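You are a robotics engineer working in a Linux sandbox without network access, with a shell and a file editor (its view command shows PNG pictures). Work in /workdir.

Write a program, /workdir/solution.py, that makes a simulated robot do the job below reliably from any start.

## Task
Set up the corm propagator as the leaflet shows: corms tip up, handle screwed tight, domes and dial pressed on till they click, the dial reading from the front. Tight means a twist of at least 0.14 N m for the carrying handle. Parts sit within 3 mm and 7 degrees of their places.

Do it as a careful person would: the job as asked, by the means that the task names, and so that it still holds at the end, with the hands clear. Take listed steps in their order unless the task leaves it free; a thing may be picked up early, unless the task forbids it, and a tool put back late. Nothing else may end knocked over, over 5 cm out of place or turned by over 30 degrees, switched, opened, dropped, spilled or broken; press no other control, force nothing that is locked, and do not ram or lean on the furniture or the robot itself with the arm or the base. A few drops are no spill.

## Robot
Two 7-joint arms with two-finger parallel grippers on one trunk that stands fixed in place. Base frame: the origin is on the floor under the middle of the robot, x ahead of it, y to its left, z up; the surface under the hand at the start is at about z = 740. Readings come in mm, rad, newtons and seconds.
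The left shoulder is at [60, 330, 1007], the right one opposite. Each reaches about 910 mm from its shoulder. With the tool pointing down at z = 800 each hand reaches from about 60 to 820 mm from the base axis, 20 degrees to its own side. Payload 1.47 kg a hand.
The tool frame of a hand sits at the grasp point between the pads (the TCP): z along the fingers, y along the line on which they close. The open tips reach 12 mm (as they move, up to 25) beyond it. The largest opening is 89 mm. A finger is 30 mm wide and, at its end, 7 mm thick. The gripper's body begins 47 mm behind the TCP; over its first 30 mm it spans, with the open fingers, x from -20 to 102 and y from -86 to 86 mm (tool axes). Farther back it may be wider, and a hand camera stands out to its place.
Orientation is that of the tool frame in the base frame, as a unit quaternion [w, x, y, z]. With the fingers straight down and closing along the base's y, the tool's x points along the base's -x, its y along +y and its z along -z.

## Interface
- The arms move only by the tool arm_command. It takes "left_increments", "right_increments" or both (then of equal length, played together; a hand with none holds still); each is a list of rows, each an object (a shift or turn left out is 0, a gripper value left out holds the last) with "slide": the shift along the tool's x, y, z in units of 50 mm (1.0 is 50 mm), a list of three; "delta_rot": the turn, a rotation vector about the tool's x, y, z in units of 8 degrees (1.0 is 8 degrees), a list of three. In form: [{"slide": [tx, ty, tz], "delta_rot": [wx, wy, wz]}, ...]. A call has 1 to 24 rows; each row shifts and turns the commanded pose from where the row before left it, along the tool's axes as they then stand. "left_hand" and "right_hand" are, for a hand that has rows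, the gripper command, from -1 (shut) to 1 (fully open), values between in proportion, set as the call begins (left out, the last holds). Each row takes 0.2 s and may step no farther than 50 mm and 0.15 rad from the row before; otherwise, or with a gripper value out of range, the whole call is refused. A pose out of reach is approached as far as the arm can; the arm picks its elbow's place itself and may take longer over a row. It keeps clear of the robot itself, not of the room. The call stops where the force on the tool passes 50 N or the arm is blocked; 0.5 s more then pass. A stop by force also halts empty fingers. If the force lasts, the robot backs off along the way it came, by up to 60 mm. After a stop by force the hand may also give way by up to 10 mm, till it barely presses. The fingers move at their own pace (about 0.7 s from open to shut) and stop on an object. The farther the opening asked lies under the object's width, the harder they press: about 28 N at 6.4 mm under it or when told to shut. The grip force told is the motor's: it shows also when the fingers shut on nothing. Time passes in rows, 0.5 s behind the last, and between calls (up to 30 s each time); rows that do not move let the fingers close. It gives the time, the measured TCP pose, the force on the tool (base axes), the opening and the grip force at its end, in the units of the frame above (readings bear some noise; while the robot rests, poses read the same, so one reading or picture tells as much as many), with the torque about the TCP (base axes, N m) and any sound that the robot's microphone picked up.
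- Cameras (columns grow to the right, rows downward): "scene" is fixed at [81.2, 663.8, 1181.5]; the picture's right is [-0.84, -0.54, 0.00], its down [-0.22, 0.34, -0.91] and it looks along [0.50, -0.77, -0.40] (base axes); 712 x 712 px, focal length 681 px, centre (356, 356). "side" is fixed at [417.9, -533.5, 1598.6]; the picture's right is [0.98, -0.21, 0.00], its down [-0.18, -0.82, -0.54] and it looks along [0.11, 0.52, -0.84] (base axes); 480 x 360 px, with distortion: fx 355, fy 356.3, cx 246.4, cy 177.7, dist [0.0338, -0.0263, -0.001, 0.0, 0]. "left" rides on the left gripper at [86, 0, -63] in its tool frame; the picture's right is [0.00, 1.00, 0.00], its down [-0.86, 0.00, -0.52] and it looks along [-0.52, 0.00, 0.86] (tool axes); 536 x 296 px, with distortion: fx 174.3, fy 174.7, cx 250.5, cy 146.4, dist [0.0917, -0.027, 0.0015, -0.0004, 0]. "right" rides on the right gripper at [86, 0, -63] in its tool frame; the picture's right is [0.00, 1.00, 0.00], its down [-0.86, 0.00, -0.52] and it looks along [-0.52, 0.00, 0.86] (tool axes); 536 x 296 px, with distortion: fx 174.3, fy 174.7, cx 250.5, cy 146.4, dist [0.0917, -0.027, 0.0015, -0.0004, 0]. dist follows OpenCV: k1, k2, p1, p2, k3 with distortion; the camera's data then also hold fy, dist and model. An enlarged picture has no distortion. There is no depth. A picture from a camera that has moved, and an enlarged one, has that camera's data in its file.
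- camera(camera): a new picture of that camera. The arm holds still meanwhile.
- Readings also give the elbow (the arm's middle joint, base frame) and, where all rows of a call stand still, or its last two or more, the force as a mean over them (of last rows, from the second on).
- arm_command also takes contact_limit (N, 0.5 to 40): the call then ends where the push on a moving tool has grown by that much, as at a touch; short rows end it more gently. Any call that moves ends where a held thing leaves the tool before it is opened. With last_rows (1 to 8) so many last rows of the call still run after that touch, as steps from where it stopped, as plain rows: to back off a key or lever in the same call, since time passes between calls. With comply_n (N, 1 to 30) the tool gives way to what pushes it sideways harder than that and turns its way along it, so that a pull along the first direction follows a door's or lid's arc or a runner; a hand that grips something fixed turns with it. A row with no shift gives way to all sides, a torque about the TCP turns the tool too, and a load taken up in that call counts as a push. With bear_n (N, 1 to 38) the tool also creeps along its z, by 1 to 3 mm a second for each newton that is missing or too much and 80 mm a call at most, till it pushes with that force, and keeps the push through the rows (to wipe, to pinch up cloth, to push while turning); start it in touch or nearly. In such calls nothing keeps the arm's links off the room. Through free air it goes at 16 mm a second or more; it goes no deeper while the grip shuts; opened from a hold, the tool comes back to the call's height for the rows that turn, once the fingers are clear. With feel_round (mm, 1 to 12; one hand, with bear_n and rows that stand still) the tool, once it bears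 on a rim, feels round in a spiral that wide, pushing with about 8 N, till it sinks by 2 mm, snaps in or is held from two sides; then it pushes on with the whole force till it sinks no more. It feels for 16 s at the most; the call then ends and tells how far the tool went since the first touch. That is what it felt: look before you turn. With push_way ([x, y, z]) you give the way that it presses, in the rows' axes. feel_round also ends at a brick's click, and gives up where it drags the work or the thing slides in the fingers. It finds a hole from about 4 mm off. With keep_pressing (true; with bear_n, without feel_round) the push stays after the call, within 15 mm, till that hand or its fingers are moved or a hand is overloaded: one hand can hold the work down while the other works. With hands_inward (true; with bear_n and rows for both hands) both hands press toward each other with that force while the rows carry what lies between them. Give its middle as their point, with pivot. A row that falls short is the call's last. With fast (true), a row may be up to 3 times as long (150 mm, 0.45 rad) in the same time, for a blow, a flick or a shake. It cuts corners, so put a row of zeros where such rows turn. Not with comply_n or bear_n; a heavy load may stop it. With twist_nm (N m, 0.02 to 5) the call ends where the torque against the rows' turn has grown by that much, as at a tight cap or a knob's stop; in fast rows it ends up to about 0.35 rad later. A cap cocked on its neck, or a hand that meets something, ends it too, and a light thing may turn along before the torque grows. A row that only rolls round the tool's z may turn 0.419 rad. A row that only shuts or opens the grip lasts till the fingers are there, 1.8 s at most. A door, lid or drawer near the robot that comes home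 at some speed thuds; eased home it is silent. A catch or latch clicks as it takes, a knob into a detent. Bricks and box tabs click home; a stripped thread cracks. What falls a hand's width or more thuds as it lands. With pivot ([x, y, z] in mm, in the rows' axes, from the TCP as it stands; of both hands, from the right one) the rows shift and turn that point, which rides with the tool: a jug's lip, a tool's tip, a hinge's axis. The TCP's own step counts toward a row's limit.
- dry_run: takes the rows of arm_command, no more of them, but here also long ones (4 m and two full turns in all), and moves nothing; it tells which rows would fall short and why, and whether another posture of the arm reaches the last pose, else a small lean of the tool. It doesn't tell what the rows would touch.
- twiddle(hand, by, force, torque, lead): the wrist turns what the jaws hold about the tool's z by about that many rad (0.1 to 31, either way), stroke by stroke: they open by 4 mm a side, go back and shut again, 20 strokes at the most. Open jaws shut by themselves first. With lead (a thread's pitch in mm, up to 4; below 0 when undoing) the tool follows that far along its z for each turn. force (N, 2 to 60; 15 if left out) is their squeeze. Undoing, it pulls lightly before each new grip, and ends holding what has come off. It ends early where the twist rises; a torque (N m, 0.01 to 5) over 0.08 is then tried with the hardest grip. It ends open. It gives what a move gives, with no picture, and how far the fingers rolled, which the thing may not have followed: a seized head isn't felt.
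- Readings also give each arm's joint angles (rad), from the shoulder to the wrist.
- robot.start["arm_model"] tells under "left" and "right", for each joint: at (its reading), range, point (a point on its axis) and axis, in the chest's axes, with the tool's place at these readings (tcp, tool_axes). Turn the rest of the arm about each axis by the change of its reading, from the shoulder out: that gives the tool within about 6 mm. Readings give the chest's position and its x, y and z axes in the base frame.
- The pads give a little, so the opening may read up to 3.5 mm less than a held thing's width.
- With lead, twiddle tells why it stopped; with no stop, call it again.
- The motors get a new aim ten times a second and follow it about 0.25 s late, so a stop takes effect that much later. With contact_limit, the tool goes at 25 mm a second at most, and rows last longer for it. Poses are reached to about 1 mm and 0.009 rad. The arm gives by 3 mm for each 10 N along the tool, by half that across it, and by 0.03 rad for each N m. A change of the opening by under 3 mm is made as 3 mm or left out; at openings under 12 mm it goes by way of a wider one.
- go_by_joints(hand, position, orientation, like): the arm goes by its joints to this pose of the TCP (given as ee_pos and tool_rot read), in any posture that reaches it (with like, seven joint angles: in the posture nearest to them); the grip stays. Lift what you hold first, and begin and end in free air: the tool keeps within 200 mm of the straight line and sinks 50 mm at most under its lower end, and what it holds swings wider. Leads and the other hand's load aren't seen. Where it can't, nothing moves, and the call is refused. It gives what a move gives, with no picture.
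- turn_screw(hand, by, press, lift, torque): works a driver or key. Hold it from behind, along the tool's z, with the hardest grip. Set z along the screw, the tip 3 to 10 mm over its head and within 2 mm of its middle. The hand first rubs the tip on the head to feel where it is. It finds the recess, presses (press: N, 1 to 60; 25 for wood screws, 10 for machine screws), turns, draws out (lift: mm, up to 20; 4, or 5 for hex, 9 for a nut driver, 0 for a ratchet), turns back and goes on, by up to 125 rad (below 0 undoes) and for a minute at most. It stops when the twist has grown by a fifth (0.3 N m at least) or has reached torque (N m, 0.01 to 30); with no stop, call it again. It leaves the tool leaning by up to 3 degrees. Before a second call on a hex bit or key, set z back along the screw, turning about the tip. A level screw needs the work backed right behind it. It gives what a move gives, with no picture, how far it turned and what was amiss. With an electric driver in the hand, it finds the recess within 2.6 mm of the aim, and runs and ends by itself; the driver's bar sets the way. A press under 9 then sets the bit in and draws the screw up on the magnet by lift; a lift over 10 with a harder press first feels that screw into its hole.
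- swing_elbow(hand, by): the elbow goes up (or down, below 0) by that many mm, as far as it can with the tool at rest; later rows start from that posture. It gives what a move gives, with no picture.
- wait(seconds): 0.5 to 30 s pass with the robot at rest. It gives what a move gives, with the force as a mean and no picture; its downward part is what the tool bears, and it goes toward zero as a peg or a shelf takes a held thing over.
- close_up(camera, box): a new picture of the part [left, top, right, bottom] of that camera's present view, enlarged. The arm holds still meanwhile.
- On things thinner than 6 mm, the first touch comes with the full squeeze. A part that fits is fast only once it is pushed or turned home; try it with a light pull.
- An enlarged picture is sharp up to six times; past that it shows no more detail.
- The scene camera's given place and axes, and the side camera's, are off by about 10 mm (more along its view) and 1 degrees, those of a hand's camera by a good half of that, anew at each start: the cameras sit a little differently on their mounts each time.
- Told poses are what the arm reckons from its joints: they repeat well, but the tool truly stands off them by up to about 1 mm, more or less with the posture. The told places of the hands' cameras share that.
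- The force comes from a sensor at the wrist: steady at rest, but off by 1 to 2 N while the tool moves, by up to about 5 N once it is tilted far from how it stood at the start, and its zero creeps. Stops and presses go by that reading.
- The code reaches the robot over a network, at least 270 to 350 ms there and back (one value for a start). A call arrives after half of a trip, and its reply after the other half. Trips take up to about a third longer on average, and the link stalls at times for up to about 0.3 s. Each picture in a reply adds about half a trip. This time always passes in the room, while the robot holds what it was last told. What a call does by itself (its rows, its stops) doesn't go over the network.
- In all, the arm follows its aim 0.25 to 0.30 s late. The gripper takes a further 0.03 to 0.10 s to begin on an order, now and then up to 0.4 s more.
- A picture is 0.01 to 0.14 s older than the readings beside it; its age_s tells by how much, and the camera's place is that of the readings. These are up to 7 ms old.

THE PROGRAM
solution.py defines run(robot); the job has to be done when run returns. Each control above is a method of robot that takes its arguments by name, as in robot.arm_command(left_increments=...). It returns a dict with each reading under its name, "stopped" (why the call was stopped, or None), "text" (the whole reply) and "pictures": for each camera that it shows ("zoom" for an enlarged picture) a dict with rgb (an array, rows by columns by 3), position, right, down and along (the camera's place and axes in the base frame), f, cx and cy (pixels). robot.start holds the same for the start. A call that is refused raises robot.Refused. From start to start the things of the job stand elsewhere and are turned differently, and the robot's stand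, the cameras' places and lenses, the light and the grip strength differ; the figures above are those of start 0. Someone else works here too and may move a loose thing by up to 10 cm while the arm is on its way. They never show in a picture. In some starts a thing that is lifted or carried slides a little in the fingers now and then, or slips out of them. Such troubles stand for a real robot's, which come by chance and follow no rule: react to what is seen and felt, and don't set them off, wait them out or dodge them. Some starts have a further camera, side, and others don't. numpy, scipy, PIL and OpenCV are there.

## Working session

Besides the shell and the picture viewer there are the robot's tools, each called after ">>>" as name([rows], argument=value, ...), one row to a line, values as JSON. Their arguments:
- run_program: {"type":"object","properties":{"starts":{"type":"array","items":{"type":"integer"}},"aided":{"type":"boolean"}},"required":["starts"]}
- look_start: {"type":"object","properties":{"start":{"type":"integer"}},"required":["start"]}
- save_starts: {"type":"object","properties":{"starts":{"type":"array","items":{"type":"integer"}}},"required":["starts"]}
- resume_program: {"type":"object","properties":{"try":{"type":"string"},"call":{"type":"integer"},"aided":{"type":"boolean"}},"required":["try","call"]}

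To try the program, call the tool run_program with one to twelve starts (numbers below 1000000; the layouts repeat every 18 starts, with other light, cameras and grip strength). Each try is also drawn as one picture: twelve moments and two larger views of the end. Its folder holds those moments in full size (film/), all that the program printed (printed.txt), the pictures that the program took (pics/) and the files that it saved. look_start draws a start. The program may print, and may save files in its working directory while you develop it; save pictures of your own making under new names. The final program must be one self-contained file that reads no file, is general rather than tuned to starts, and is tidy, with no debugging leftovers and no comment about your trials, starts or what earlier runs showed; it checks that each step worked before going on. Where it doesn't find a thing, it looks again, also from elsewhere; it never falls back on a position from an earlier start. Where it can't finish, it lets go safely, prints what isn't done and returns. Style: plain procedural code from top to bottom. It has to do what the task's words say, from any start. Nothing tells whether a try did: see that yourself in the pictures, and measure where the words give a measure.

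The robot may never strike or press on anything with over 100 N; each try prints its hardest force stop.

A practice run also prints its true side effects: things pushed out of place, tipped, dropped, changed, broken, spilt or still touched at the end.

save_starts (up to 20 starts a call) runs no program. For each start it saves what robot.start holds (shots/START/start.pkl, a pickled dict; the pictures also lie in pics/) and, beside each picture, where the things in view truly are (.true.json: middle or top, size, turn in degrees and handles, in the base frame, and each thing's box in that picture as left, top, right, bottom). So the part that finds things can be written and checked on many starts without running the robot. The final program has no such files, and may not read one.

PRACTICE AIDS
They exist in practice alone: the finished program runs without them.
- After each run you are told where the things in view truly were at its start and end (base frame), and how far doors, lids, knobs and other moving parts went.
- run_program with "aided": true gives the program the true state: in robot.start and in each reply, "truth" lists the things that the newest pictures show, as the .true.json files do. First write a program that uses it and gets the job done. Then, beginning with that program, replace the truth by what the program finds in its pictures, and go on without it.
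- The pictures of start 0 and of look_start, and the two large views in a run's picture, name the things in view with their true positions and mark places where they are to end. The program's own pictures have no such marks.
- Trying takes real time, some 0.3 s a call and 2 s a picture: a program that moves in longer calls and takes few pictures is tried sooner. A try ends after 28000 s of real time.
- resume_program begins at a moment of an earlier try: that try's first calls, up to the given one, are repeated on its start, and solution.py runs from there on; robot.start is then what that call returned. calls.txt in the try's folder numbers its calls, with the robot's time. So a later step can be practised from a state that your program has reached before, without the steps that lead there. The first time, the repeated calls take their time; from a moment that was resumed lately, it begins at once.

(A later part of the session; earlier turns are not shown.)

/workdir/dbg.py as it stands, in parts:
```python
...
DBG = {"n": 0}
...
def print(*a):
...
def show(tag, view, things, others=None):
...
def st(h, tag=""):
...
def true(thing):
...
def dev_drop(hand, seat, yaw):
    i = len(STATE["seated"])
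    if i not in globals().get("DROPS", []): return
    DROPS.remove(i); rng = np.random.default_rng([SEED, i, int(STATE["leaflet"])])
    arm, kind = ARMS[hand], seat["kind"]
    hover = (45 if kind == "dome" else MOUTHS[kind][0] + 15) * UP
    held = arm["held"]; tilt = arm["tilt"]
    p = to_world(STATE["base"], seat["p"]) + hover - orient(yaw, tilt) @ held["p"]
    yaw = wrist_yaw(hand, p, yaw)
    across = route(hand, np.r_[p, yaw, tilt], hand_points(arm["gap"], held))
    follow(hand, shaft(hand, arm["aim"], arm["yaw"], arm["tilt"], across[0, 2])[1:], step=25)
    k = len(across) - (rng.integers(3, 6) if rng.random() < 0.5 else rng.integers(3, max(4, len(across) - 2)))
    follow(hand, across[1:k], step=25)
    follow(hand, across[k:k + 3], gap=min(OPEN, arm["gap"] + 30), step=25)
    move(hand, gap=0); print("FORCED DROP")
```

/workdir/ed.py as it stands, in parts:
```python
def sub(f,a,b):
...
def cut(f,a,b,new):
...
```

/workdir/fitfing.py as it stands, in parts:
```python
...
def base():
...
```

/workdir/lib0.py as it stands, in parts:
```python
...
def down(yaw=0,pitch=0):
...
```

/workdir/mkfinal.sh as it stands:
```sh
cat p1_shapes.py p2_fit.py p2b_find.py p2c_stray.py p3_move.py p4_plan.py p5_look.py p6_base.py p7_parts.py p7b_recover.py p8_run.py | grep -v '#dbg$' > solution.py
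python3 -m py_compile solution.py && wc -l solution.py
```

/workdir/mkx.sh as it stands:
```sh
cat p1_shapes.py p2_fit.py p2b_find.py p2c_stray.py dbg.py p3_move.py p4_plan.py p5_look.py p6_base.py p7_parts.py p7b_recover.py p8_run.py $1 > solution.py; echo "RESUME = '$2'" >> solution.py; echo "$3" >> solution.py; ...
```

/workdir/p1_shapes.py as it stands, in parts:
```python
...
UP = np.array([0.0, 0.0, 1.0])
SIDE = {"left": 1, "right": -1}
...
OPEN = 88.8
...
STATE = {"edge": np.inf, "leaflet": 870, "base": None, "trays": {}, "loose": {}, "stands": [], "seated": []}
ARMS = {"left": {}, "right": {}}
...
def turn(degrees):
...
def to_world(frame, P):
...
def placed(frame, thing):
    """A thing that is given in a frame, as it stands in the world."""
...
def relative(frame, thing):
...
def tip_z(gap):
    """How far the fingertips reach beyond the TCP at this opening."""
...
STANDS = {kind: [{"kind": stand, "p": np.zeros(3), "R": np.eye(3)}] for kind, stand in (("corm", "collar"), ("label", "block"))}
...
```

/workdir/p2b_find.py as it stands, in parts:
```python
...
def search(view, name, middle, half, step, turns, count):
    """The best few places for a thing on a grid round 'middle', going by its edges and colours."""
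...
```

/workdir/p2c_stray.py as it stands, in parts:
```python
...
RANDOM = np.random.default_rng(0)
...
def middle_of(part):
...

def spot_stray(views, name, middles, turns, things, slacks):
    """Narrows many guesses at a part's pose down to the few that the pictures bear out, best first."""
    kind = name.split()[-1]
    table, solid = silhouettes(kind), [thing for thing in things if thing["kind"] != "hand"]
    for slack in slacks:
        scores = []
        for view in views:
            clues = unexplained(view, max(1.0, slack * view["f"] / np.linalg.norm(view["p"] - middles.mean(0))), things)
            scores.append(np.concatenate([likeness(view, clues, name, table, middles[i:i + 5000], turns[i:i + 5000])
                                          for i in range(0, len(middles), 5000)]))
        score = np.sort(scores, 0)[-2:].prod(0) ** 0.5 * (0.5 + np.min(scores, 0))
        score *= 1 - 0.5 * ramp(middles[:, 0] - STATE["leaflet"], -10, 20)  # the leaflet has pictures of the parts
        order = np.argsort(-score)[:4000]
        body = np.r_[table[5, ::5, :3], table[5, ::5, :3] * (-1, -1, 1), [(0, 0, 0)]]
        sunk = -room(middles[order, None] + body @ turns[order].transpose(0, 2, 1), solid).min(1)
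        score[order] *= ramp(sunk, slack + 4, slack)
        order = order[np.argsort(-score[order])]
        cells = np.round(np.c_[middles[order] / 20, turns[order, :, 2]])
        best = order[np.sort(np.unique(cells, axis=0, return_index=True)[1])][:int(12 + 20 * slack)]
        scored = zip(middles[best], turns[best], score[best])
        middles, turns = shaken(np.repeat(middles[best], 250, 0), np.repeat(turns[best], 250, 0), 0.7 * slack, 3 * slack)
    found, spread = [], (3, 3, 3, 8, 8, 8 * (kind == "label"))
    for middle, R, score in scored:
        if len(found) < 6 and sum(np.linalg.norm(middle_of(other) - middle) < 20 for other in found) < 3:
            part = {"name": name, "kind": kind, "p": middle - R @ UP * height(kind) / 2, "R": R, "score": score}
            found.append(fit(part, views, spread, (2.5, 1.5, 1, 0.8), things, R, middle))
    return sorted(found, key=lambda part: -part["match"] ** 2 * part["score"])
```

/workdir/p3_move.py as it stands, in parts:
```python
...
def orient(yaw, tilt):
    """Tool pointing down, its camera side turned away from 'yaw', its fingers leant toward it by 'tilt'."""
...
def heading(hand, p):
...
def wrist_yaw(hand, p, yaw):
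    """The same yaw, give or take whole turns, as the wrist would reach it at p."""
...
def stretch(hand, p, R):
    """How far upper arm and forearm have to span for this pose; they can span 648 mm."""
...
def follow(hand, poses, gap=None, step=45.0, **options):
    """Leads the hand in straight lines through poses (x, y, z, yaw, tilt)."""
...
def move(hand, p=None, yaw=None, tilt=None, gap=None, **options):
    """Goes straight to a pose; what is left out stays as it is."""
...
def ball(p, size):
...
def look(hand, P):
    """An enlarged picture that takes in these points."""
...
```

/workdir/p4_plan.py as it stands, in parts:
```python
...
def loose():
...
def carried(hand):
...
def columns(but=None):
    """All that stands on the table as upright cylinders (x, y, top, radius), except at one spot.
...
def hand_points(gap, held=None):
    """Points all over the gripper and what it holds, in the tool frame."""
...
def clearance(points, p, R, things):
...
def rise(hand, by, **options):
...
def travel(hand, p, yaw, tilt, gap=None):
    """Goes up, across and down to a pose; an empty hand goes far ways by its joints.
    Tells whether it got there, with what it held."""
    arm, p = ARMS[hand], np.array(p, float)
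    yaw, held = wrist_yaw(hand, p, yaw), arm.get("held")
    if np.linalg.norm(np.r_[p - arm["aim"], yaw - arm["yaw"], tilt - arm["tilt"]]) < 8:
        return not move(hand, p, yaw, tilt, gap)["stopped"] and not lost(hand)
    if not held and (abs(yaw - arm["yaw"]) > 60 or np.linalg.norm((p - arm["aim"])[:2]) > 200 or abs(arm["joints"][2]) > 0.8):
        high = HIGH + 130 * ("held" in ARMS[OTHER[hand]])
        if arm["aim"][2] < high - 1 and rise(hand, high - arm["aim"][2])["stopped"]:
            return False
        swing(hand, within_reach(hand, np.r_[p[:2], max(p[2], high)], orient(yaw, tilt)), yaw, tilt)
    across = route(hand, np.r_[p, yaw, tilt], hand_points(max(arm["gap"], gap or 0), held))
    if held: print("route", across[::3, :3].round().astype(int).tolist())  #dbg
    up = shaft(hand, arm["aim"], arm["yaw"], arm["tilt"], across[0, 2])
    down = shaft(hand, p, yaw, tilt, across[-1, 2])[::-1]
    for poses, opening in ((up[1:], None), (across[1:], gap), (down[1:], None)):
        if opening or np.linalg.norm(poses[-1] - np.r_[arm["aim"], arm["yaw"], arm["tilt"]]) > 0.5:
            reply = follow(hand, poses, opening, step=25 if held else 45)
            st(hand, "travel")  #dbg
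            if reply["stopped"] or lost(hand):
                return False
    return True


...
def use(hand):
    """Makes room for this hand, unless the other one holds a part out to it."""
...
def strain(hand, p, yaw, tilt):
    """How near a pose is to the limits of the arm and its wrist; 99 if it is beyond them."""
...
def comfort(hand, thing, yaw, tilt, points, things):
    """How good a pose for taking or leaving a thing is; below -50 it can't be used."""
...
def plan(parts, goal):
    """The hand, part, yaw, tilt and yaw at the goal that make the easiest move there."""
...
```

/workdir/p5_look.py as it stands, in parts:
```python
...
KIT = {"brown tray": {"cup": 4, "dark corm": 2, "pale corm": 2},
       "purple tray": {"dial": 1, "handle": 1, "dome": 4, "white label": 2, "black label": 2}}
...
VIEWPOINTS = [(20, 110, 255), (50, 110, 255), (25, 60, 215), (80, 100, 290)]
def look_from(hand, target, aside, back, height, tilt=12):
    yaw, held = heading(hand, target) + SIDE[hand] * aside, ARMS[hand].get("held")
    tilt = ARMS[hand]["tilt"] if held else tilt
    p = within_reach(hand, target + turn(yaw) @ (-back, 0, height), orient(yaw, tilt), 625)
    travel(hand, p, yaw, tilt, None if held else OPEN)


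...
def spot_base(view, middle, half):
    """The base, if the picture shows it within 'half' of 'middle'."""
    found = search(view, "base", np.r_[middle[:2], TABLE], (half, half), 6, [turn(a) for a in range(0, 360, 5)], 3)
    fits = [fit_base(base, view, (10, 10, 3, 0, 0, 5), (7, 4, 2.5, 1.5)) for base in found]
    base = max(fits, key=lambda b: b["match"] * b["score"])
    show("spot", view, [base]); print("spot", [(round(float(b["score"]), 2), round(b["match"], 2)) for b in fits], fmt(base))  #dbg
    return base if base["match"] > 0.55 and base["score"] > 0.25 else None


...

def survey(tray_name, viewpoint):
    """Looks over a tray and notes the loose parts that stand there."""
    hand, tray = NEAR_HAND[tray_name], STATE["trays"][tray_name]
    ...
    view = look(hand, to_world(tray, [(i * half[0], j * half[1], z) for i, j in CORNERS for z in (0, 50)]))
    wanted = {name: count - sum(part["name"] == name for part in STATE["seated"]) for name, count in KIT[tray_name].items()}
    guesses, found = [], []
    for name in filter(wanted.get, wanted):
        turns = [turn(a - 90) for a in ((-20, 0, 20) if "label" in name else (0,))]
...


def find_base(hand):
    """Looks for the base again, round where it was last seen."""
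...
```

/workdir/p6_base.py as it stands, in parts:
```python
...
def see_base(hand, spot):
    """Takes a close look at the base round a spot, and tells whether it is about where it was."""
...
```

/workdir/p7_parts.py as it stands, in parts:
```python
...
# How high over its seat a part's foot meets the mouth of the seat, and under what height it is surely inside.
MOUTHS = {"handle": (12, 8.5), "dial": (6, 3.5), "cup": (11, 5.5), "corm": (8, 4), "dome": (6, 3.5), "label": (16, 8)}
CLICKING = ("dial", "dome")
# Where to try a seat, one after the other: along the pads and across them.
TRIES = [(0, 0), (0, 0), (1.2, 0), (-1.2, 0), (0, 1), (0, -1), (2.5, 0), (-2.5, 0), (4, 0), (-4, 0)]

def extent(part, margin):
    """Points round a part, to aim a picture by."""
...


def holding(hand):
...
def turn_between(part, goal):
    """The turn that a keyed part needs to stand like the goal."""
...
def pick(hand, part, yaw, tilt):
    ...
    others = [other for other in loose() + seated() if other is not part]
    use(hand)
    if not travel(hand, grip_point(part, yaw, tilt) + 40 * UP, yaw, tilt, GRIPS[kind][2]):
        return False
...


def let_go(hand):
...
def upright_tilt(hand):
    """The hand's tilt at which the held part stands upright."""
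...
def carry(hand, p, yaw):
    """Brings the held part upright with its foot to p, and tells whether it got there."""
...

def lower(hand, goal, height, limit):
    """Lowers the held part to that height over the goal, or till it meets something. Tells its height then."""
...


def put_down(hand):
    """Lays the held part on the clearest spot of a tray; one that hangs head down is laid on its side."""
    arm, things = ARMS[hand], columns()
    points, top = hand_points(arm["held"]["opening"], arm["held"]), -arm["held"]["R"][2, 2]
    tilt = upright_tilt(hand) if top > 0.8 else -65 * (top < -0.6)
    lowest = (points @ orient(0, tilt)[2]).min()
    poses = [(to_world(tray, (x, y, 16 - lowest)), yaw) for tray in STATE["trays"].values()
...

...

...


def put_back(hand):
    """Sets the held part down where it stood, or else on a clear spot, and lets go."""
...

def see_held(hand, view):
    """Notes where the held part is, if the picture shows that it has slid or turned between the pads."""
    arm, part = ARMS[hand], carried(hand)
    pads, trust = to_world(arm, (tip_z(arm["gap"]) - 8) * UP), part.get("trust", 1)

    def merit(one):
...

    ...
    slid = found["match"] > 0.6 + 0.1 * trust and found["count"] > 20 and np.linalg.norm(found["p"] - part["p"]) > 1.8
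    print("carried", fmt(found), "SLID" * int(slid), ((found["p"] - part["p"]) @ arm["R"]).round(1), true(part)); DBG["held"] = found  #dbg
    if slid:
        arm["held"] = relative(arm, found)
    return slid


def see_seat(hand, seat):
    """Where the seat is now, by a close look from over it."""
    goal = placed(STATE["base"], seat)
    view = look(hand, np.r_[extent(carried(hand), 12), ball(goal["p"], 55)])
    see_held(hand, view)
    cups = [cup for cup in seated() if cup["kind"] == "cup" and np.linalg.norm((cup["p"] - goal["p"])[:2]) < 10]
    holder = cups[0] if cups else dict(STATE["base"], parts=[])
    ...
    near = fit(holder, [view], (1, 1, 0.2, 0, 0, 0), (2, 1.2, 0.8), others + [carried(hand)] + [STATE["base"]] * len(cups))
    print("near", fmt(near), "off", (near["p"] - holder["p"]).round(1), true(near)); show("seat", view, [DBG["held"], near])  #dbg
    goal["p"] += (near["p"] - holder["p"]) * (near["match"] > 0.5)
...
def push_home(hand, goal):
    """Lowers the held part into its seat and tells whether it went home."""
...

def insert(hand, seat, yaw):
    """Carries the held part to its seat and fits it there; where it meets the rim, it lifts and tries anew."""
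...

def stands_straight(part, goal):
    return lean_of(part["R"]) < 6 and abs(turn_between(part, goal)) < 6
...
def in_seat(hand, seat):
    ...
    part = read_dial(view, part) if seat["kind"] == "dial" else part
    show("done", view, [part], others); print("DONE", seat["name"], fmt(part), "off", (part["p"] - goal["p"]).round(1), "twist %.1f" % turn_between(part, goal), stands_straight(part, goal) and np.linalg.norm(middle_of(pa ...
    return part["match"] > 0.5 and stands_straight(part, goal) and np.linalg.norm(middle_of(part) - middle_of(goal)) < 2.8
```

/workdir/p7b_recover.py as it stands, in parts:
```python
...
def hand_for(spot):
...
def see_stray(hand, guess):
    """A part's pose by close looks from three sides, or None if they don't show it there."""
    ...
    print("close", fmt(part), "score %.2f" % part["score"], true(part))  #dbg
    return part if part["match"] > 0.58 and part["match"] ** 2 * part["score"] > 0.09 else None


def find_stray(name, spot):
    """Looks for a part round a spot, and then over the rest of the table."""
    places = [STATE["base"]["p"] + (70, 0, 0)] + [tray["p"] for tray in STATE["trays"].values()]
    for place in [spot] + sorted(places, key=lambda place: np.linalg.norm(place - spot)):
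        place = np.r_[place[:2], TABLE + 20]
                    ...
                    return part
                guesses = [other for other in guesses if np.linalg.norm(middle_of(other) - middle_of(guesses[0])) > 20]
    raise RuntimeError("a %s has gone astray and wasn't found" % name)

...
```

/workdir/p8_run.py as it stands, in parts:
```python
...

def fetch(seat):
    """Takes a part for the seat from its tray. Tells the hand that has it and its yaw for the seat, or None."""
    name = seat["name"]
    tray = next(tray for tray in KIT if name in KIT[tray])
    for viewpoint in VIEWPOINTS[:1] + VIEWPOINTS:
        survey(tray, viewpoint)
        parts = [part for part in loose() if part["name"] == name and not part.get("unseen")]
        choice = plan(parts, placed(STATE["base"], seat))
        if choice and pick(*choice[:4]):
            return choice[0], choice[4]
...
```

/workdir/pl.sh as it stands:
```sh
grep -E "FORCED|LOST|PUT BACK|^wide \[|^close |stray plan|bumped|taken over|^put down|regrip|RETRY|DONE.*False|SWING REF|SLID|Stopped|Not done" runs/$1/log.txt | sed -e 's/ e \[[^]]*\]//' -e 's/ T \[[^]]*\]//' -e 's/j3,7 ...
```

```bash
cd /workdir; for s in 24 25 26 27 28 29 33 34; do echo == $s; grep -E "^(carried|held|slid|SLID|LOST|RETRY|   wide)" runs/028_start$s/log.txt | cut -c1-150 | python3 -c "
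import sys,re,numpy as np
for l in sys.stdin:
    v=re.findall(r'\[([^\]]*)\]',l)
    try:
        a=np.array(v[1].replace(',',' ').split(),float)
        if np.linalg.norm(a)>2.2 or float(re.search(r'lean ([0-9.]+)',l)[1])>3 or float(re.search(r'match ([0-9.]+)',l)[1])<0.7: print(l.rstrip())
    except Exception: print(l.rstrip())
" | head -14; done
```

```text
== 24
carried handle [512.46, -0.52, 781.51] yaw 143.63 lean 0.03 match 0.94/171 slid -0.1
carried dial [422.95, 0.38, 775.47] yaw -91.10 lean 0.26 match 0.86/113 slid 0.0
carried cup [554.39, -47.13, 782.32] yaw -171.58 lean 0.61 match 0.48/170 slid -1.1 TRUE-EST [-1.3, -0.1, 2.8] yaw 6.0 tilt 3
carried corm [551.71, -46.54, 804.84] yaw 178.15 lean 0.62 match 0.68/41 slid -2.4 TRUE-EST [0.5, -1.3, 4.6] yaw 1.0 tilt 2
carried dome [468.4, -46.92, 829.49] yaw 128.39 lean 0.31 match 0.84/157 slid -0.4 TRUE-EST [83.4, -0.3, -43.0] yaw -82.0 tilt 0
LOST black label [470.9 100.3 845.9]
== 25
carried handle [519.62, 50.15, 783.92] yaw 127.64 lean 0.15 match 0.92/170 slid -0.3
carried dial [426.45, 46.5, 777.21] yaw -89.64 lean 0.33 match 0.82/114 slid -0.4
carried dome [560.99, 92.91, 830.12] yaw 120.13 lean 0.20 match 0.80/159 slid -0.4 TRUE-EST [-0.1, -88.7, -43.7] yaw -89.0 tilt 0
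carried label [560.61, -52.14, 782.06] yaw 90.65 lean 0.12 match 0.97/56 slid 3.9 TRUE-EST [-0.5, -0.8, -3.0] yaw -89.0 tilt 0
== 26
carried handle [490.95, 47.71, 782.98] yaw 129.15 lean 0.29 match 0.93/176 slid 0.1
RETRY handle 0 0
carried handle [490.33, 47.01, 781.05] yaw 129.15 lean 0.38 match 0.66/174 slid 1.2
RETRY handle 0 0
carried handle [492.03, 47.78, 779.56] yaw 129.26 lean 0.34 match 0.66/174 slid 1.5
RETRY handle 1.2 0
carried handle [491.99, 48.9, 779.03] yaw 128.70 lean 0.34 match 0.66/174 slid 1.4
RETRY handle -1.2 0
carried handle [490.16, 47.88, 778.53] yaw 129.04 lean 0.18 match 0.64/174 slid 1.4
RETRY handle 0 1
carried handle [490.38, 48.43, 779.17] yaw 129.26 lean 0.76 match 0.60/174 slid 1.4
RETRY handle 0 -1
carried handle [490.51, 47.14, 779.29] yaw 129.26 lean 0.50 match 0.58/174 slid 1.6
RETRY handle 2.5 0
== 27
carried handle [519.5, 4.41, 781.07] yaw 133.79 lean 0.17 match 0.95/175 slid -0.5
carried dial [431.08, -0.47, 777.16] yaw -87.54 lean 0.23 match 0.89/113 slid -0.5
carried corm [564.66, -39.42, 798.94] yaw -177.49 lean 0.09 match 0.66/45 slid 3.3 TRUE-EST [0.4, 0.4, 3.7] yaw 5.0 tilt 0
LOST dark corm [476.8  47.1 849.7] w: [45.0, -338.0, 1304.0]
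carried dome [561.99, 49.14, 830.3] yaw 131.84 lean 0.13 match 0.86/162 slid -0.6 TRUE-EST [3.0, -88.2, -43.7] yaw -78.0 tilt 0
carried dome [477.71, 46.21, 829.45] yaw 112.23 lean 0.25 match 0.85/162 slid 2.2 TRUE-EST [-0.8, 0.0, -2.6] yaw -65.0 tilt 0
== 28
carried handle [536.28, 1.12, 781.74] yaw 132.90 lean 0.20 match 0.94/175 slid -0.1
carried dial [445.01, 2.03, 776.66] yaw -90.67 lean 0.12 match 0.92/106 slid -0.5
carried corm [576.68, 45.15, 805.53] yaw -110.88 lean 0.21 match 0.97/40 slid -2.9 TRUE-EST [-1.7, -0.1, 1.4] yaw 65.0 tilt 1
carried dome [492.83, 46.42, 829.97] yaw 109.35 lean 0.17 match 0.90/158 slid -0.4 TRUE-EST [84.2, -1.4, -43.5] yaw -61.0 tilt 0
== 29
carried handle [595.16, 4.95, 782.19] yaw 129.66 lean 0.23 match 0.93/173 slid -0.2
carried dial [507.48, -0.83, 775.02] yaw -86.38 lean 0.32 match 0.92/114 slid 0.2
carried dome [552.08, 45.45, 830.78] yaw 123.34 lean 0.27 match 0.78/175 slid -0.8 TRUE-EST [84.0, 4.5, -44.0] yaw -46.0 tilt 0
carried label [643.78, -94.34, 784.35] yaw 93.81 lean 0.16 match 0.95/48 slid 1.6 TRUE-EST [0.2, 0.4, -2.9] yaw 94.0 tilt 0
== 33
carried handle [534.99, -4.72, 782.43] yaw 142.13 lean 0.36 match 0.97/173 slid -0.1
LOST dial [446.6  -4.4 839.8] elbow: [156.0, -236.8, 1273.0]
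carried dome [495.2, 39.39, 831.56] yaw 107.84 lean 0.25 match 0.79/158 slid -0.7 TRUE-EST [85.8, -1.4, -44.8] yaw -62.0 tilt 0
LOST black label [498.1  96.1 844.6]
== 34
carried handle [518.58, -3.87, 783.6] yaw 143.09 lean 0.28 match 0.93/174 slid -0.3
carried dial [425.84, -1.91, 777.73] yaw -90.42 lean 0.11 match 0.87/111 slid 0.2
carried cup [558.59, -48.52, 781.14] yaw -171.18 lean 0.21 match 0.37/170 slid -0.6 TRUE-EST [-1.6, 0.6, 3.5] yaw 6.0 tilt 4
carried dome [477.4, 44.36, 831.05] yaw 118.52 lean 0.16 match 0.81/174 slid -0.5 TRUE-EST [82.5, -3.6, -44.6] yaw 107.0 tilt 0
```

```bash
cd /workdir; ls runs/047_start59/*.jpg | xargs -n1 basename | tr '\n' ' ' | cut -c560-1500; python3 - <<'EOF'
import cv2, numpy as np, glob
fs=sorted(glob.glob("runs/047_start59/d*_seat.jpg"))
print([f[-13:] for f in fs])
ims=[cv2.imread(f) for f in fs[6:10]]
w=sorted(glob.glob("runs/047_start59/d*_wide.jpg"))[:2]
ims+= [cv2.imread(f) for f in w]
cv2.imwrite("v/s.png", np.vstack([np.hstack(ims[:2]),np.hstack(ims[2:4]),np.hstack(ims[4:])]))
EOF
```

```text
 d038_done.jpg d039_survey.jpg d040_hover.jpg d041_base.jpg d042_seat.jpg d043_done.jpg d044_survey.jpg d045_hover.jpg d046_base.jpg d047_seat.jpg d048_done.jpg d049_survey.jpg d050_hover.jpg d051_base.jpg d052_seat.jpg d053_done.jpg d054_survey.jpg d055_hover.jpg d056_base.jpg d057_seat.jpg d058_done.jpg d059_survey.jpg d060_hover.jpg d061_base.jpg d062_seat.jpg d063_base.jpg d064_seat.jpg d065_base.jpg d066_seat.jpg d067_base.jpg d068_seat.jpg d069_base.jpg d070_seat.jpg d071_base.jpg d072_seat.jpg d073_base.jpg d074_seat.jpg d075_base.jpg d076_seat.jpg d077_base.jpg d078_seat.jpg d079_base.jpg d080_seat.jpg d081_base.jpg d082_done.jpg d083_base.jpg d084_done.jpg d085_wide.jpg d086_wide.jpg d087_wide.jpg d088_wide.jpg d089_wide.jpg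 d090_wide.jpg d091_wide.jpg d092_wide.jpg d093_wide.jpg d094_close.jpg d095_close.jpg d096_close.jpg d097_wide.jpg d098_wide.jpg d099_wide.jpg 
['d022_seat.jpg', 'd027_seat.jpg', 'd032_seat.jpg', 'd037_seat.jpg', 'd042_seat.jpg', 'd047_seat.jpg', 'd052_seat.jpg', 'd057_seat.jpg', 'd062_seat.jpg', 'd064_seat.jpg', 'd066_seat.jpg', 'd068_seat.jpg', 'd070_seat.jpg', 'd072_seat.jpg', 'd074_seat.jpg', 'd076_seat.jpg', 'd078_seat.jpg', 'd080_seat.jpg']
```

View /workdir/v/s.png

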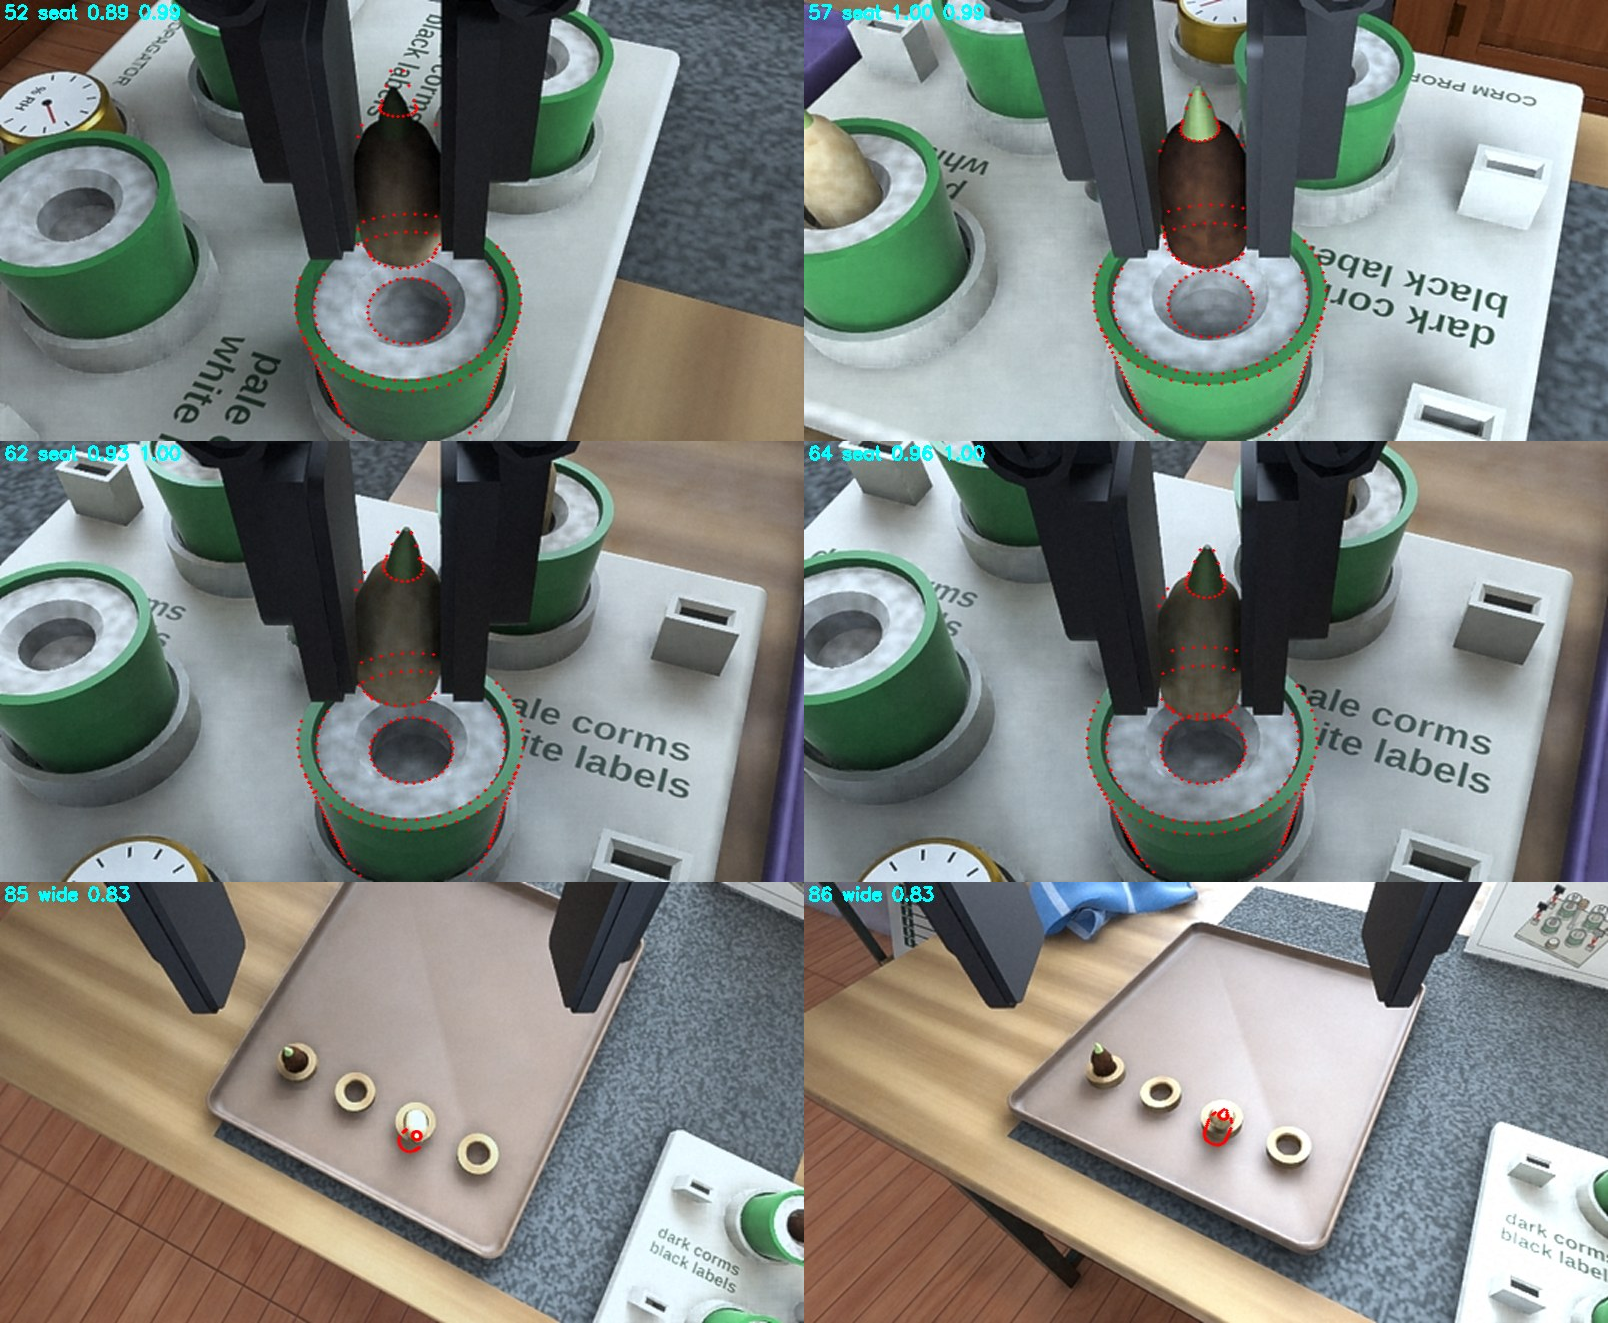

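```bash
cd /workdir; cat t7.sh t7.py dev.py; grep -n "put_back\|origin\|carry(\|\"trust\"" p*.py
```

```text
export OMP_NUM_THREADS=1 OPENBLAS_NUM_THREADS=1; (python3 t7.py 0 2 $* > v/a.txt 2>&1 & python3 t7.py 1 2 $* > v/b.txt 2>&1; wait); sort -k2,3 -s v/a.txt v/b.txt
from dev import *
import time
def cases():
    for r in (31,32,33):
        fs=sorted(glob.glob(f'/workdir/runs/{r:03d}_*/d*_lost.pkl'))
        for i in range(0,len(fs),3): yield f"{r}.{fs[i][-12:-9]}",[unshow(f)[0] for f in fs[i:i+3]]
    for f in WIDE:
        r,n=f; vs=[unshow(glob.glob(f'/workdir/runs/{r:03d}_*/d{n+i:03d}_wide.pkl')[0])[0] for i in range(3)]
        for v in vs:
            v.pop("known",None); v.update(name=v["guess"]["name"],truth=[],where=np.mean([to_world(u,(0,0,250)) for u in vs],0),world={"trays":{i:t for i,t in enumerate(v["world"]) if t["kind"]=="tray"},"all":v["world"]})
        yield f"{r}.{n:03d}",vs
WIDE=[]
def world(W):
    if "all" in W: return W["all"]
    th=[W["base"]]+list(W["trays"].values())+[placed(W["base"],s) for s in W["seated"]]
    for p in sum(W["loose"].values(),[]):
        if not p.get("unseen"): th+=[p]+[placed(p,s) for s in STANDS.get(p["kind"],[])]
    return [dict(t,parts=[]) for t in th]
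if __name__=="__main__":
    k,n=int(sys.argv[1]),int(sys.argv[2]); only=sys.argv[3:] 
    for j,(tag,vs) in enumerate(cases()):
        if j%n!=k: continue
        v=vs[0]; name=v["name"]; kind=name.split()[-1]
        if only and not (kind in only or tag in only): continue
        STATE["leaflet"]=max(t["p"][0] for t in v["world"]["trays"].values())+169; th=world(v["world"]); t0=time.time()
        F=spot_stray(vs,name,*landings(kind,v["where"],170,th),th,(3.5,2.5,1.5,1)); f=F[0]
        T=[t for t in v["truth"] if t["name"].split()[-1]==kind]
        t=min(T,key=lambda t:np.linalg.norm(np.array(t["centre"])-middle_of(f))) if T else None
        rest=[g for g in F if np.linalg.norm(middle_of(g)-middle_of(f))>15]
        print(tag,name,middle_of(f).round(),'L%.0f s%.2f m%.2f'%(lean_of(f["R"]),f["score"],f["match"]),'|',t and (np.round(np.array(t["centre"])-middle_of(f)).astype(int).tolist(),t["tilt"]),*[('| %.2f %.2f'%(g["score"],g["match"])) for g in rest[:1]],flush=True)
        pickle.dump(F,open(f'v/f_{tag}.pkl','wb'))
import sys; sys.path.insert(0,"/workdir")
import glob,sys,pickle
exec(open('/workdir/p1_shapes.py').read()+open('/workdir/p2_fit.py').read()+open('/workdir/p2b_find.py').read()+open('/workdir/p2c_stray.py').read()+open('/workdir/dbg.py').read())
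from mont import mont
def views(run,tag): return [unshow(f)[0] for f in sorted(glob.glob(f'/workdir/runs/{run:03d}_*/d*_{tag}.pkl'))]
def T(kind,x,y,z=744,yaw=0): return {"kind":kind,"p":np.array([x,y,z],float),"R":turn(yaw)}
def tile(ims,cols,out='/workdir/v/s.png',scale=None):
    h,w=ims[0].shape[:2]; scale=scale or min(1,1600/cols/w)
    ims=[cv2.resize(i,(int(w*scale),int(h*scale)),interpolation=cv2.INTER_AREA) for i in ims]
    while len(ims)%cols: ims.append(ims[0]*0)
    cv2.imwrite(out,np.vstack([np.hstack(ims[i:i+cols]) for i in range(0,len(ims),cols)]))
def rims(t,vs,circles,reach=1.0,others=(),self_hide=True):
    """fit (z,r) of circles + xy + per-view shift"""
    from scipy.optimize import least_squares
    C=np.array([c[:2] for c in circles],float); xy=t["p"][:2].copy(); sh=np.zeros((len(vs),3))
    for rch in (reach,reach,0.7,0.5):
        obs=[]
        for vi,v in enumerate(vs):
            for ci,c in enumerate(circles):
                o=np.r_[xy,t["p"][2]]+sh[vi]
                E=circle(o+C[ci,0]*UP,C[ci,1],c[2],90)
                a=np.arange(90)*2*np.pi/90
                toward=unit((v["p"]-o)[:2])@np.array([np.cos(a),np.sin(a)])
                k=in_picture(v,project(v,E[:,:3]))&~hidden(v,E[:,:3],v["hands"]+list(others),0.5)
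                if c[3]=='near': k&=toward>0.15
                if c[3]=='far': k&=toward<-0.15
                if not k.any(): continue
                f,n,w,s=find_edges(v,E[k],rch); obs.append((vi,ci,a[k],f,n,w,s))
        def res(x):
            c=x[:C.size].reshape(-1,2); q=x[C.size:C.size+2]; s3=x[C.size+2:].reshape(-1,3); out=[s3.ravel()/0.3*0.6]
            for vi,ci,a,f,n,w,s in obs:
                P=np.r_[q,t["p"][2]]+s3[vi]+np.c_[c[ci,1]*np.cos(a),c[ci,1]*np.sin(a),c[ci,0]+0*a]
                out.append(((project(vs[vi],P)-f)*n).sum(1)/s*np.sqrt(w))
            return np.concatenate(out)
        r=least_squares(res,np.r_[C.ravel(),xy,sh.ravel()],loss='cauchy',f_scale=0.15); x=r.x
        C=x[:C.size].reshape(-1,2); xy=x[C.size:C.size+2]; sh=x[C.size+2:].reshape(-1,3)
    print(t["kind"],xy.round(2),'shifts',sh.round(2).tolist())
    for ci,c in enumerate(circles): print('   ',c,'->',C[ci].round(2),'w %.2f'%np.mean(np.concatenate([o[5] for o in obs if o[1]==ci])))
    ims=[]
    for vi,v in enumerate(vs):
        k=2;im=cv2.resize(np.ascontiguousarray(v["rgb"][...,::-1]),None,fx=k,fy=k,interpolation=cv2.INTER_CUBIC)
        for o in obs:
            if o[0]!=vi: continue
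            a=o[2][::2];c=C[o[1]]
            for u in project(v,np.r_[xy,t["p"][2]]+sh[vi]+np.c_[c[1]*np.cos(a),c[1]*np.sin(a),c[0]+0*a]):
                cv2.circle(im,(int(((u[0]+.5)*k-.5)*16),int(((u[1]+.5)*k-.5)*16)),14,(0,0,255),-1,cv2.LINE_AA,4)
        ims.append(im[::-1,::-1][:,240:-240])
    return ims
def plan(view,z,x0,x1,y0,y1,k=1.0):
    xs=np.arange(x1,x0,-1/k); ys=np.arange(y1,y0,-1/k)
    P=np.stack(np.broadcast_arrays(xs[:,None],ys[None],z),-1)
    uv=project(view,P).astype(np.float32)
    im=cv2.remap(np.ascontiguousarray(view['rgb'][...,::-1]),uv[...,0],uv[...,1],cv2.INTER_CUBIC)
    for x in range(int(np.ceil(x0/50)*50),int(x1),50):
        r=int(round((x1-x)*k)); cv2.line(im,(0,r),(8,r),(0,255,255)); cv2.putText(im,str(x),(8,r+4),0,.35,(0,255,255))
    for y in range(int(np.ceil(y0/50)*50),int(y1),50):
        c=int(round((y1-y)*k)); cv2.line(im,(c,0),(c,8),(0,255,255)); cv2.putText(im,str(y),(c-12,18),0,.35,(0,255,255))
    return im
def load(run,s,n): return unshow(glob.glob(f'/workdir/runs/{run:03d}_start{s}/d{n:03d}_*.pkl')[0])[0]
def goodbad(view, t, others, k=2, reach=0.8):
    im = cv2.resize(np.ascontiguousarray(view["rgb"][..., ::-1]), None, fx=k, fy=k, interpolation=cv2.INTER_CUBIC)
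    E = visible_edges(view, t, others or [])
    f,n,w,s = find_edges(view,E,reach); uv=project(view,E[:,:3])
    g = w*(np.abs(((uv-f)*n).sum(1)/s) < np.maximum(.5,.8/s))
    for u,x in zip(uv,g):
        cv2.circle(im, (int(((u[0] + .5) * k - .5) * 16), int(((u[1] + .5) * k - .5) * 16)), 22, (255*x, 0, 255*(1-x)), -1, cv2.LINE_AA, 4)
    return np.ascontiguousarray(im[::-1, ::-1])
def shot(run,s,n): return unshow(glob.glob(f'/workdir/runs/{run:03d}_start{s}/d{n:03d}_*.pkl')[0])
from builtins import print
p1_shapes.py:19:# All sizes are in mm. A thing's origin is the middle of its foot; that of the base lies under
p5_look.py:21:    arm, origin = ARMS[hand], dict(picture["hands"][0], p=np.zeros(3), R=np.eye(3))
p5_look.py:22:    view, E = dict(picture, **arm["mount"]), outline(origin, None)[::2]
p5_look.py:25:    fingers = max((fit(dict(origin, p=shift), [view], (8, 8, 8, 0, 0, 0.7), (4, 2.5, 1.5, 0.8))
p5_look.py:29:    show("fingers", dict(picture, **arm["mount"]), [dict(origin, match=fingers["match"])]); print(hand, "mount", arm["mount"]["p"].round(2), "%.2f" % fingers["match"])  #dbg
p7_parts.py:80:    arm["held"]["origin"] = (seen, yaw)
p7_parts.py:98:def carry(hand, p, yaw):
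p7_parts.py:132:def put_back(hand):
p7_parts.py:134:    origin, yaw = ARMS[hand]["held"].get("origin", (None, 0))
p7_parts.py:135:    if origin and carry(hand, origin["p"] + 30 * UP, yaw):
p7_parts.py:136:        settle(hand, origin["p"] + 24 * UP, ARMS[hand]["held"]["p"], contact_limit=4)
p7_parts.py:137:        lower(hand, origin, -4, 4)
p7_parts.py:146:    pads, trust = to_world(arm, (tip_z(arm["gap"]) - 8) * UP), part.get("trust", 1)
p7_parts.py:237:            if not carry(hand, spot + hover, yaw):
p7_parts.py:246:        carry(hand, goal["p"] + hover, arm["yaw"] + turn_between(carried(hand), goal))
p7_parts.py:251:        arm["held"]["trust"] = 0.3
p7b_recover.py:198:        put_back(hand)
p8_run.py:73:        put_back(hand)
p8_run.py:125:            put_back(hand)
```

```bash
cd /workdir; cat > /tmp/e1.py <<'EOF'
from ed import *
f="p7_parts.py"
sub(f, '''MOUTHS = {"handle": (12, 8.5), "dial": (6, 3.5), "cup": (11, 5.5), "corm": (8, 4),''', '''MOUTHS = {"handle": (12, 8.5), "dial": (6, 3.5), "cup": (11, 5.5), "corm": (9, 6),''')
cut(f, "# Where to try a seat", "def extent", '''# Where to try a seat, one after the other: along the pads and across them. The first tries allow for a slide
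# in the fingers that the picture shows, the later ones go by the grip as it was taken.
TRIES_BY_SIGHT = [(0, 0), (0, 0), (1.2, 0), (-1.2, 0), (0, 1), (0, -1)]
TRIES_BY_GRIP = [(0, 0), (2.5, 0), (-2.5, 0), (4, 0), (-4, 0)]


''')
sub(f, '''    arm["held"]["origin"] = (seen, yaw)
''', '')
cut(f, "def carry(", "def lower(", '''def carry(hand, p, yaw, tilt):
    """Brings the held part's foot to p, and tells whether it got there."""
    return holding(hand) and travel(hand, p - orient(yaw, tilt) @ ARMS[hand]["held"]["p"], yaw, tilt)


''')
cut(f, "def put_down(", "def see_held(", '''def lay_on_tray(hand):
    """Lowers the held part onto the clearest spot of a tray; one that hangs head down is laid on its side."""
    arm, things = ARMS[hand], columns()
    points, top = hand_points(arm["held"]["opening"], arm["held"]), -arm["held"]["R"][2, 2]
    tilt = upright_tilt(hand) if top > 0.8 else -65 * (top < -0.6)
    lowest = (points @ orient(0, tilt)[2]).min()
    poses = [(to_world(tray, (x, y, 16 - lowest)), yaw) for tray in STATE["trays"].values()
             for x in range(-90, 91, 30) for y in range(-75, 76, 30) for yaw in range(0, 360, 45)]
    merits = [min(clearance(points, p, orient(yaw, tilt), things), 25) - strain(hand, p, yaw, tilt) for p, yaw in poses]
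    p, yaw = poses[np.argmax(merits + RANDOM.uniform(0, 3, len(poses)))]
    print("put down", p.round(), yaw, tilt, max(merits))  #dbg
    if travel(hand, p + 10 * UP, yaw, tilt):
        move(hand, p - 25 * UP, step=2, contact_limit=3)
        st(hand, "put down")  #dbg


def put_down(hand):
    if holding(hand):
        lay_on_tray(hand)
    let_go(hand)


''')
sub(f, '''def see_held(hand, view):
    """Notes where the held part is, if the picture shows that it has slid or turned between the pads."""
    arm, part = ARMS[hand], carried(hand)
    pads, trust = to_world(arm, (tip_z(arm["gap"]) - 8) * UP), part.get("trust", 1)
''', '''def see_held(hand, view, trust):
    """Notes where the held part is, if the picture shows that it has slid or turned between the pads.
    The less trust there is in the grip, the more readily the picture is believed."""
    arm, part = ARMS[hand], carried(hand)
    pads = to_world(arm, (tip_z(arm["gap"]) - 8) * UP)
''')
sub(f, '''        arm["held"] = relative(arm, found)
    return slid
''', '''        arm["held"] = relative(arm, found)
''')
sub(f, '''def see_seat(hand, seat):
    """Where the seat is now, by a close look from over it."""
    goal = placed(STATE["base"], seat)
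    view = look(hand, np.r_[extent(carried(hand), 12), ball(goal["p"], 55)])
    see_held(hand, view)
''', '''def see_seat(hand, view, seat):
    """Where the seat is now, by a close look from over it."""
    goal = placed(STATE["base"], seat)
''')
sub(f, '''show("seat", view, [DBG["held"], near])''', '''show("seat", view, [carried(hand), near])''')
sub(f, '''true(part)); DBG["held"] = found  #dbg''', '''true(part))  #dbg''')
cut(f, "def insert(", "def stands_straight(", '''def hover_over(hand, seat, height, yaw, tilt):
    """Carries the held part to that height over its seat, and after the base if that has moved."""
    for _ in range(3):
        spot = to_world(STATE["base"], seat["p"])
        if not carry(hand, spot + height * UP, yaw, tilt):
            return False
        if see_base(hand, spot):
            return True
        find_base(hand)
    return False


def insert(hand, seat, yaw):
    """Carries the held part to its seat and fits it there; where it meets the rim, it lifts and tries anew."""
    arm, kind = ARMS[hand], seat["kind"]
    gripped, planned_tilt = arm["held"], upright_tilt(hand)
    height, tilt = 45 if kind == "dome" else MOUTHS[kind][0] + 15, planned_tilt
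    for count, (along, across) in enumerate(TRIES_BY_SIGHT + TRIES_BY_GRIP):
        if not hover_over(hand, seat, height, yaw, tilt):
            return False
        view = look(hand, np.r_[extent(carried(hand), 12), ball(to_world(STATE["base"], seat["p"]), 55)])
        arm["held"] = gripped
        if count < len(TRIES_BY_SIGHT) and kind != "corm":  # too little of a corm shows between the fingers
            see_held(hand, view, 0.3 if count else 1)
        goal = see_seat(hand, view, seat)
        goal["p"] += turn(arm["yaw"]) @ (along, across, 0)
        yaw, tilt = arm["yaw"] + turn_between(carried(hand), goal), upright_tilt(hand)
        if comfort(hand, goal, yaw, tilt, hand_points(gripped["opening"]), columns(goal["p"])) < -50:
            tilt = planned_tilt
        if not carry(hand, goal["p"] + height * UP, yaw, tilt):
            return False
        home = push_home(hand, goal)
        move(hand, arm["p"])
        if home:
            return True
        print("RETRY", seat["name"], along, across)  #dbg
        rise(hand, goal["p"][2] + height - carried(hand)["p"][2], step=5)
    return False


''')
sub("p7b_recover.py", "put_back(hand)", "put_down(hand)")
sub("p8_run.py", '''            use(hand)
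            put_back(hand)''', '''            use(hand)
            put_down(hand)''')
sub("p8_run.py", '''        put_back(hand)
        seat["astray"] = ARMS[hand]["p"]
        return False
''', '''        put_down(hand)
        seat["astray"] = ARMS[hand]["p"]
        if all_on_tray(seat["name"]):
            del seat["astray"]
        return False
''')
sub("p8_run.py", '''def fetch(seat):
    """Takes a part for the seat from its tray. Tells the hand that has it and its yaw for the seat, or None."""
    name = seat["name"]
    tray = next(tray for tray in KIT if name in KIT[tray])
    for viewpoint in VIEWPOINTS[:1] + VIEWPOINTS:
        survey(tray, viewpoint)
        parts = [part for part in loose() if part["name"] == name and not part.get("unseen")]
        choice = plan(parts, placed(STATE["base"], seat))
''', '''def tray_of(name):
    return next(tray for tray in KIT if name in KIT[tray])


def standing(name, viewpoint):
    """The parts of that name that a new look shows standing on their tray."""
    survey(tray_of(name), viewpoint)
    return [part for part in loose() if part["name"] == name and not part.get("unseen")]


def all_on_tray(name):
    return len(standing(name, VIEWPOINTS[0])) == left_to_seat(tray_of(name))[name]


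def fetch(seat):
    """Takes a part for the seat from its tray. Tells the hand that has it and its yaw for the seat, or None."""
    name, tray = seat["name"], tray_of(seat["name"])
    for viewpoint in VIEWPOINTS[:1] + VIEWPOINTS:
        choice = plan(standing(name, viewpoint), placed(STATE["base"], seat))
''')
sub("p5_look.py", '''def survey(tray_name, viewpoint):''', '''def left_to_seat(tray_name):
    return {name: count - sum(part["name"] == name for part in STATE["seated"]) for name, count in KIT[tray_name].items()}


def survey(tray_name, viewpoint):''')
sub("p5_look.py", '''    wanted = {name: count - sum(part["name"] == name for part in STATE["seated"]) for name, count in KIT[tray_name].items()}
    guesses, found = [], []
''', '''    wanted, guesses, found = left_to_seat(tray_name), [], []
''')
sub("p5_look.py", '''    yaw, held = heading(hand, target) + SIDE[hand] * aside, ARMS[hand].get("held")
    tilt = ARMS[hand]["tilt"] if held else tilt
''', '''    yaw = heading(hand, target) + SIDE[hand] * aside
''')
sub("p5_look.py", '''None if held else OPEN)''', '''None if "held" in ARMS[hand] else OPEN)''')
sub("p5_look.py", '''    return base if base["match"] > 0.55 and base["score"] > 0.25 else None''', '''    return base if base["match"] > (0.55 if base["score"] > 0.25 else 0.75) else None''')
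f="p4_plan.py"
sub(f, '''    yaw, held = wrist_yaw(hand, p, yaw), arm.get("held")
''', '''    yaw, held = wrist_yaw(hand, p, yaw), arm.get("held")
    if stretch(hand, p, orient(yaw, tilt)) > 643:
        print("OUT OF REACH", hand, p.round(), yaw, tilt)  #dbg
        return False
''')
sub(f, '''    for poses, opening in ((up[1:], None), (across[1:], gap), (down[1:], None)):
        if opening or np.linalg.norm(poses[-1] - np.r_[arm["aim"], arm["yaw"], arm["tilt"]]) > 0.5:
            reply = follow(hand, poses, opening, step=25 if held else 45)
''', '''    legs = ((up, {}), (across, {"gap": gap}), (down, {"contact_limit": 8} if held else {}))
    for poses, options in legs:
        if options.get("gap") or np.linalg.norm(poses[-1] - np.r_[arm["aim"], arm["yaw"], arm["tilt"]]) > 0.5:
            reply = follow(hand, poses[1:], step=25 if held else 45, **options)
''')
f="p7b_recover.py"
sub(f, '''    """Looks for a part round a spot, and then over the rest of the table."""
    places = [STATE["base"]["p"] + (70, 0, 0)] + [tray["p"] for tray in STATE["trays"].values()]
''', '''    """Looks for a part round a spot, then over the rest of the table, and at last wherever there was a faint sign of it."""
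    places, faint = [STATE["base"]["p"] + (70, 0, 0)] + [tray["p"] for tray in STATE["trays"].values()], []
''')
sub(f, '''                guesses = [other for other in guesses if np.linalg.norm(middle_of(other) - middle_of(guesses[0])) > 20]
''', '''                guesses = apart_from(guesses[0], guesses)
        faint += guesses
    for _ in range(4):
        guess = max(faint, key=credit, default=None)
        part = guess and see_stray(hand_for(guess["p"]), guess)
        if part:
            return part
        faint = apart_from(guess, faint)
''')
sub(f, '''def find_stray(name, spot):''', '''def apart_from(part, others):
    return [other for other in others if np.linalg.norm(middle_of(other) - middle_of(part)) > 20]


def find_stray(name, spot):''')
sub(f, '''part["match"] ** 2 * part["score"] > 0.09''', '''credit(part) > 0.09''')
sub("p2c_stray.py", '''    return sorted(found, key=lambda part: -part["match"] ** 2 * part["score"])''', '''    return sorted(found, key=credit, reverse=True)''')
sub("p2c_stray.py", '''def spot_stray(''', '''def credit(part):
    return part["match"] ** 2 * part["score"]


def spot_stray(''')
sub("dbg.py", "held = arm[\"held\"]; tilt = arm[\"tilt\"]", "held = arm[\"held\"]; tilt = upright_tilt(hand)")
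EOF
PYTHONPATH=. python3 /tmp/e1.py; sed -i 's/FORCED|LOST/FORCED|OUT OF|LOST/' pl.sh; python3 cp.py 047_start59 8; grep -n "" runs/047_start59/calls.txt | awk -F'[ :]+' '$0 ~ /94[0-9]\.|95[0-9]\./' | head; cat cp.py
```

```text
294
426:426 942.7 s arm_command
427:427 944.4 s arm_command
428:428 946.5 s arm_command
429:429 949.2 s arm_command
430:430 952.0 s go_by_joints
431:431 954.3 s arm_command
432:432 956.2 s arm_command
433:433 956.6 s close_up
434:434 958.1 s close_up
import sys,re
run,tag=sys.argv[1:3]
t=[float(l.split()[-1]) for l in open(f'runs/{run}/log.txt') if l.startswith(f'CHECKPOINT {tag} ')][0]
print([l.split()[0] for l in open(f'runs/{run}/calls.txt') if l[0].isdigit() and float(l.split()[1])<=t+0.05][-1])
```

```bash
cd /workdir; cat > x30.py <<'EOF'
def look_things_over():
    part = min(loose(), key=lambda p: np.linalg.norm(p["p"] - np.array(ASTRAY)))
    STATE["loose"] = {t: [o for o in ps if o is not part] for t, ps in STATE["loose"].items()}
    STATE["stands"] += [placed(part, s) for s in STANDS.get(part["kind"], [])]
    print("all on tray:", all_on_tray(part["name"]))
    STATE["loose"] = {t: [o for o in ps if o["name"] != part["name"]] for t, ps in STATE["loose"].items()}
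EOF
sh mkx.sh x30.py 047_start59/cp_8.pkl "STOP=9; ASTRAY=(586,394,760)"
```

```text
(no output)
```

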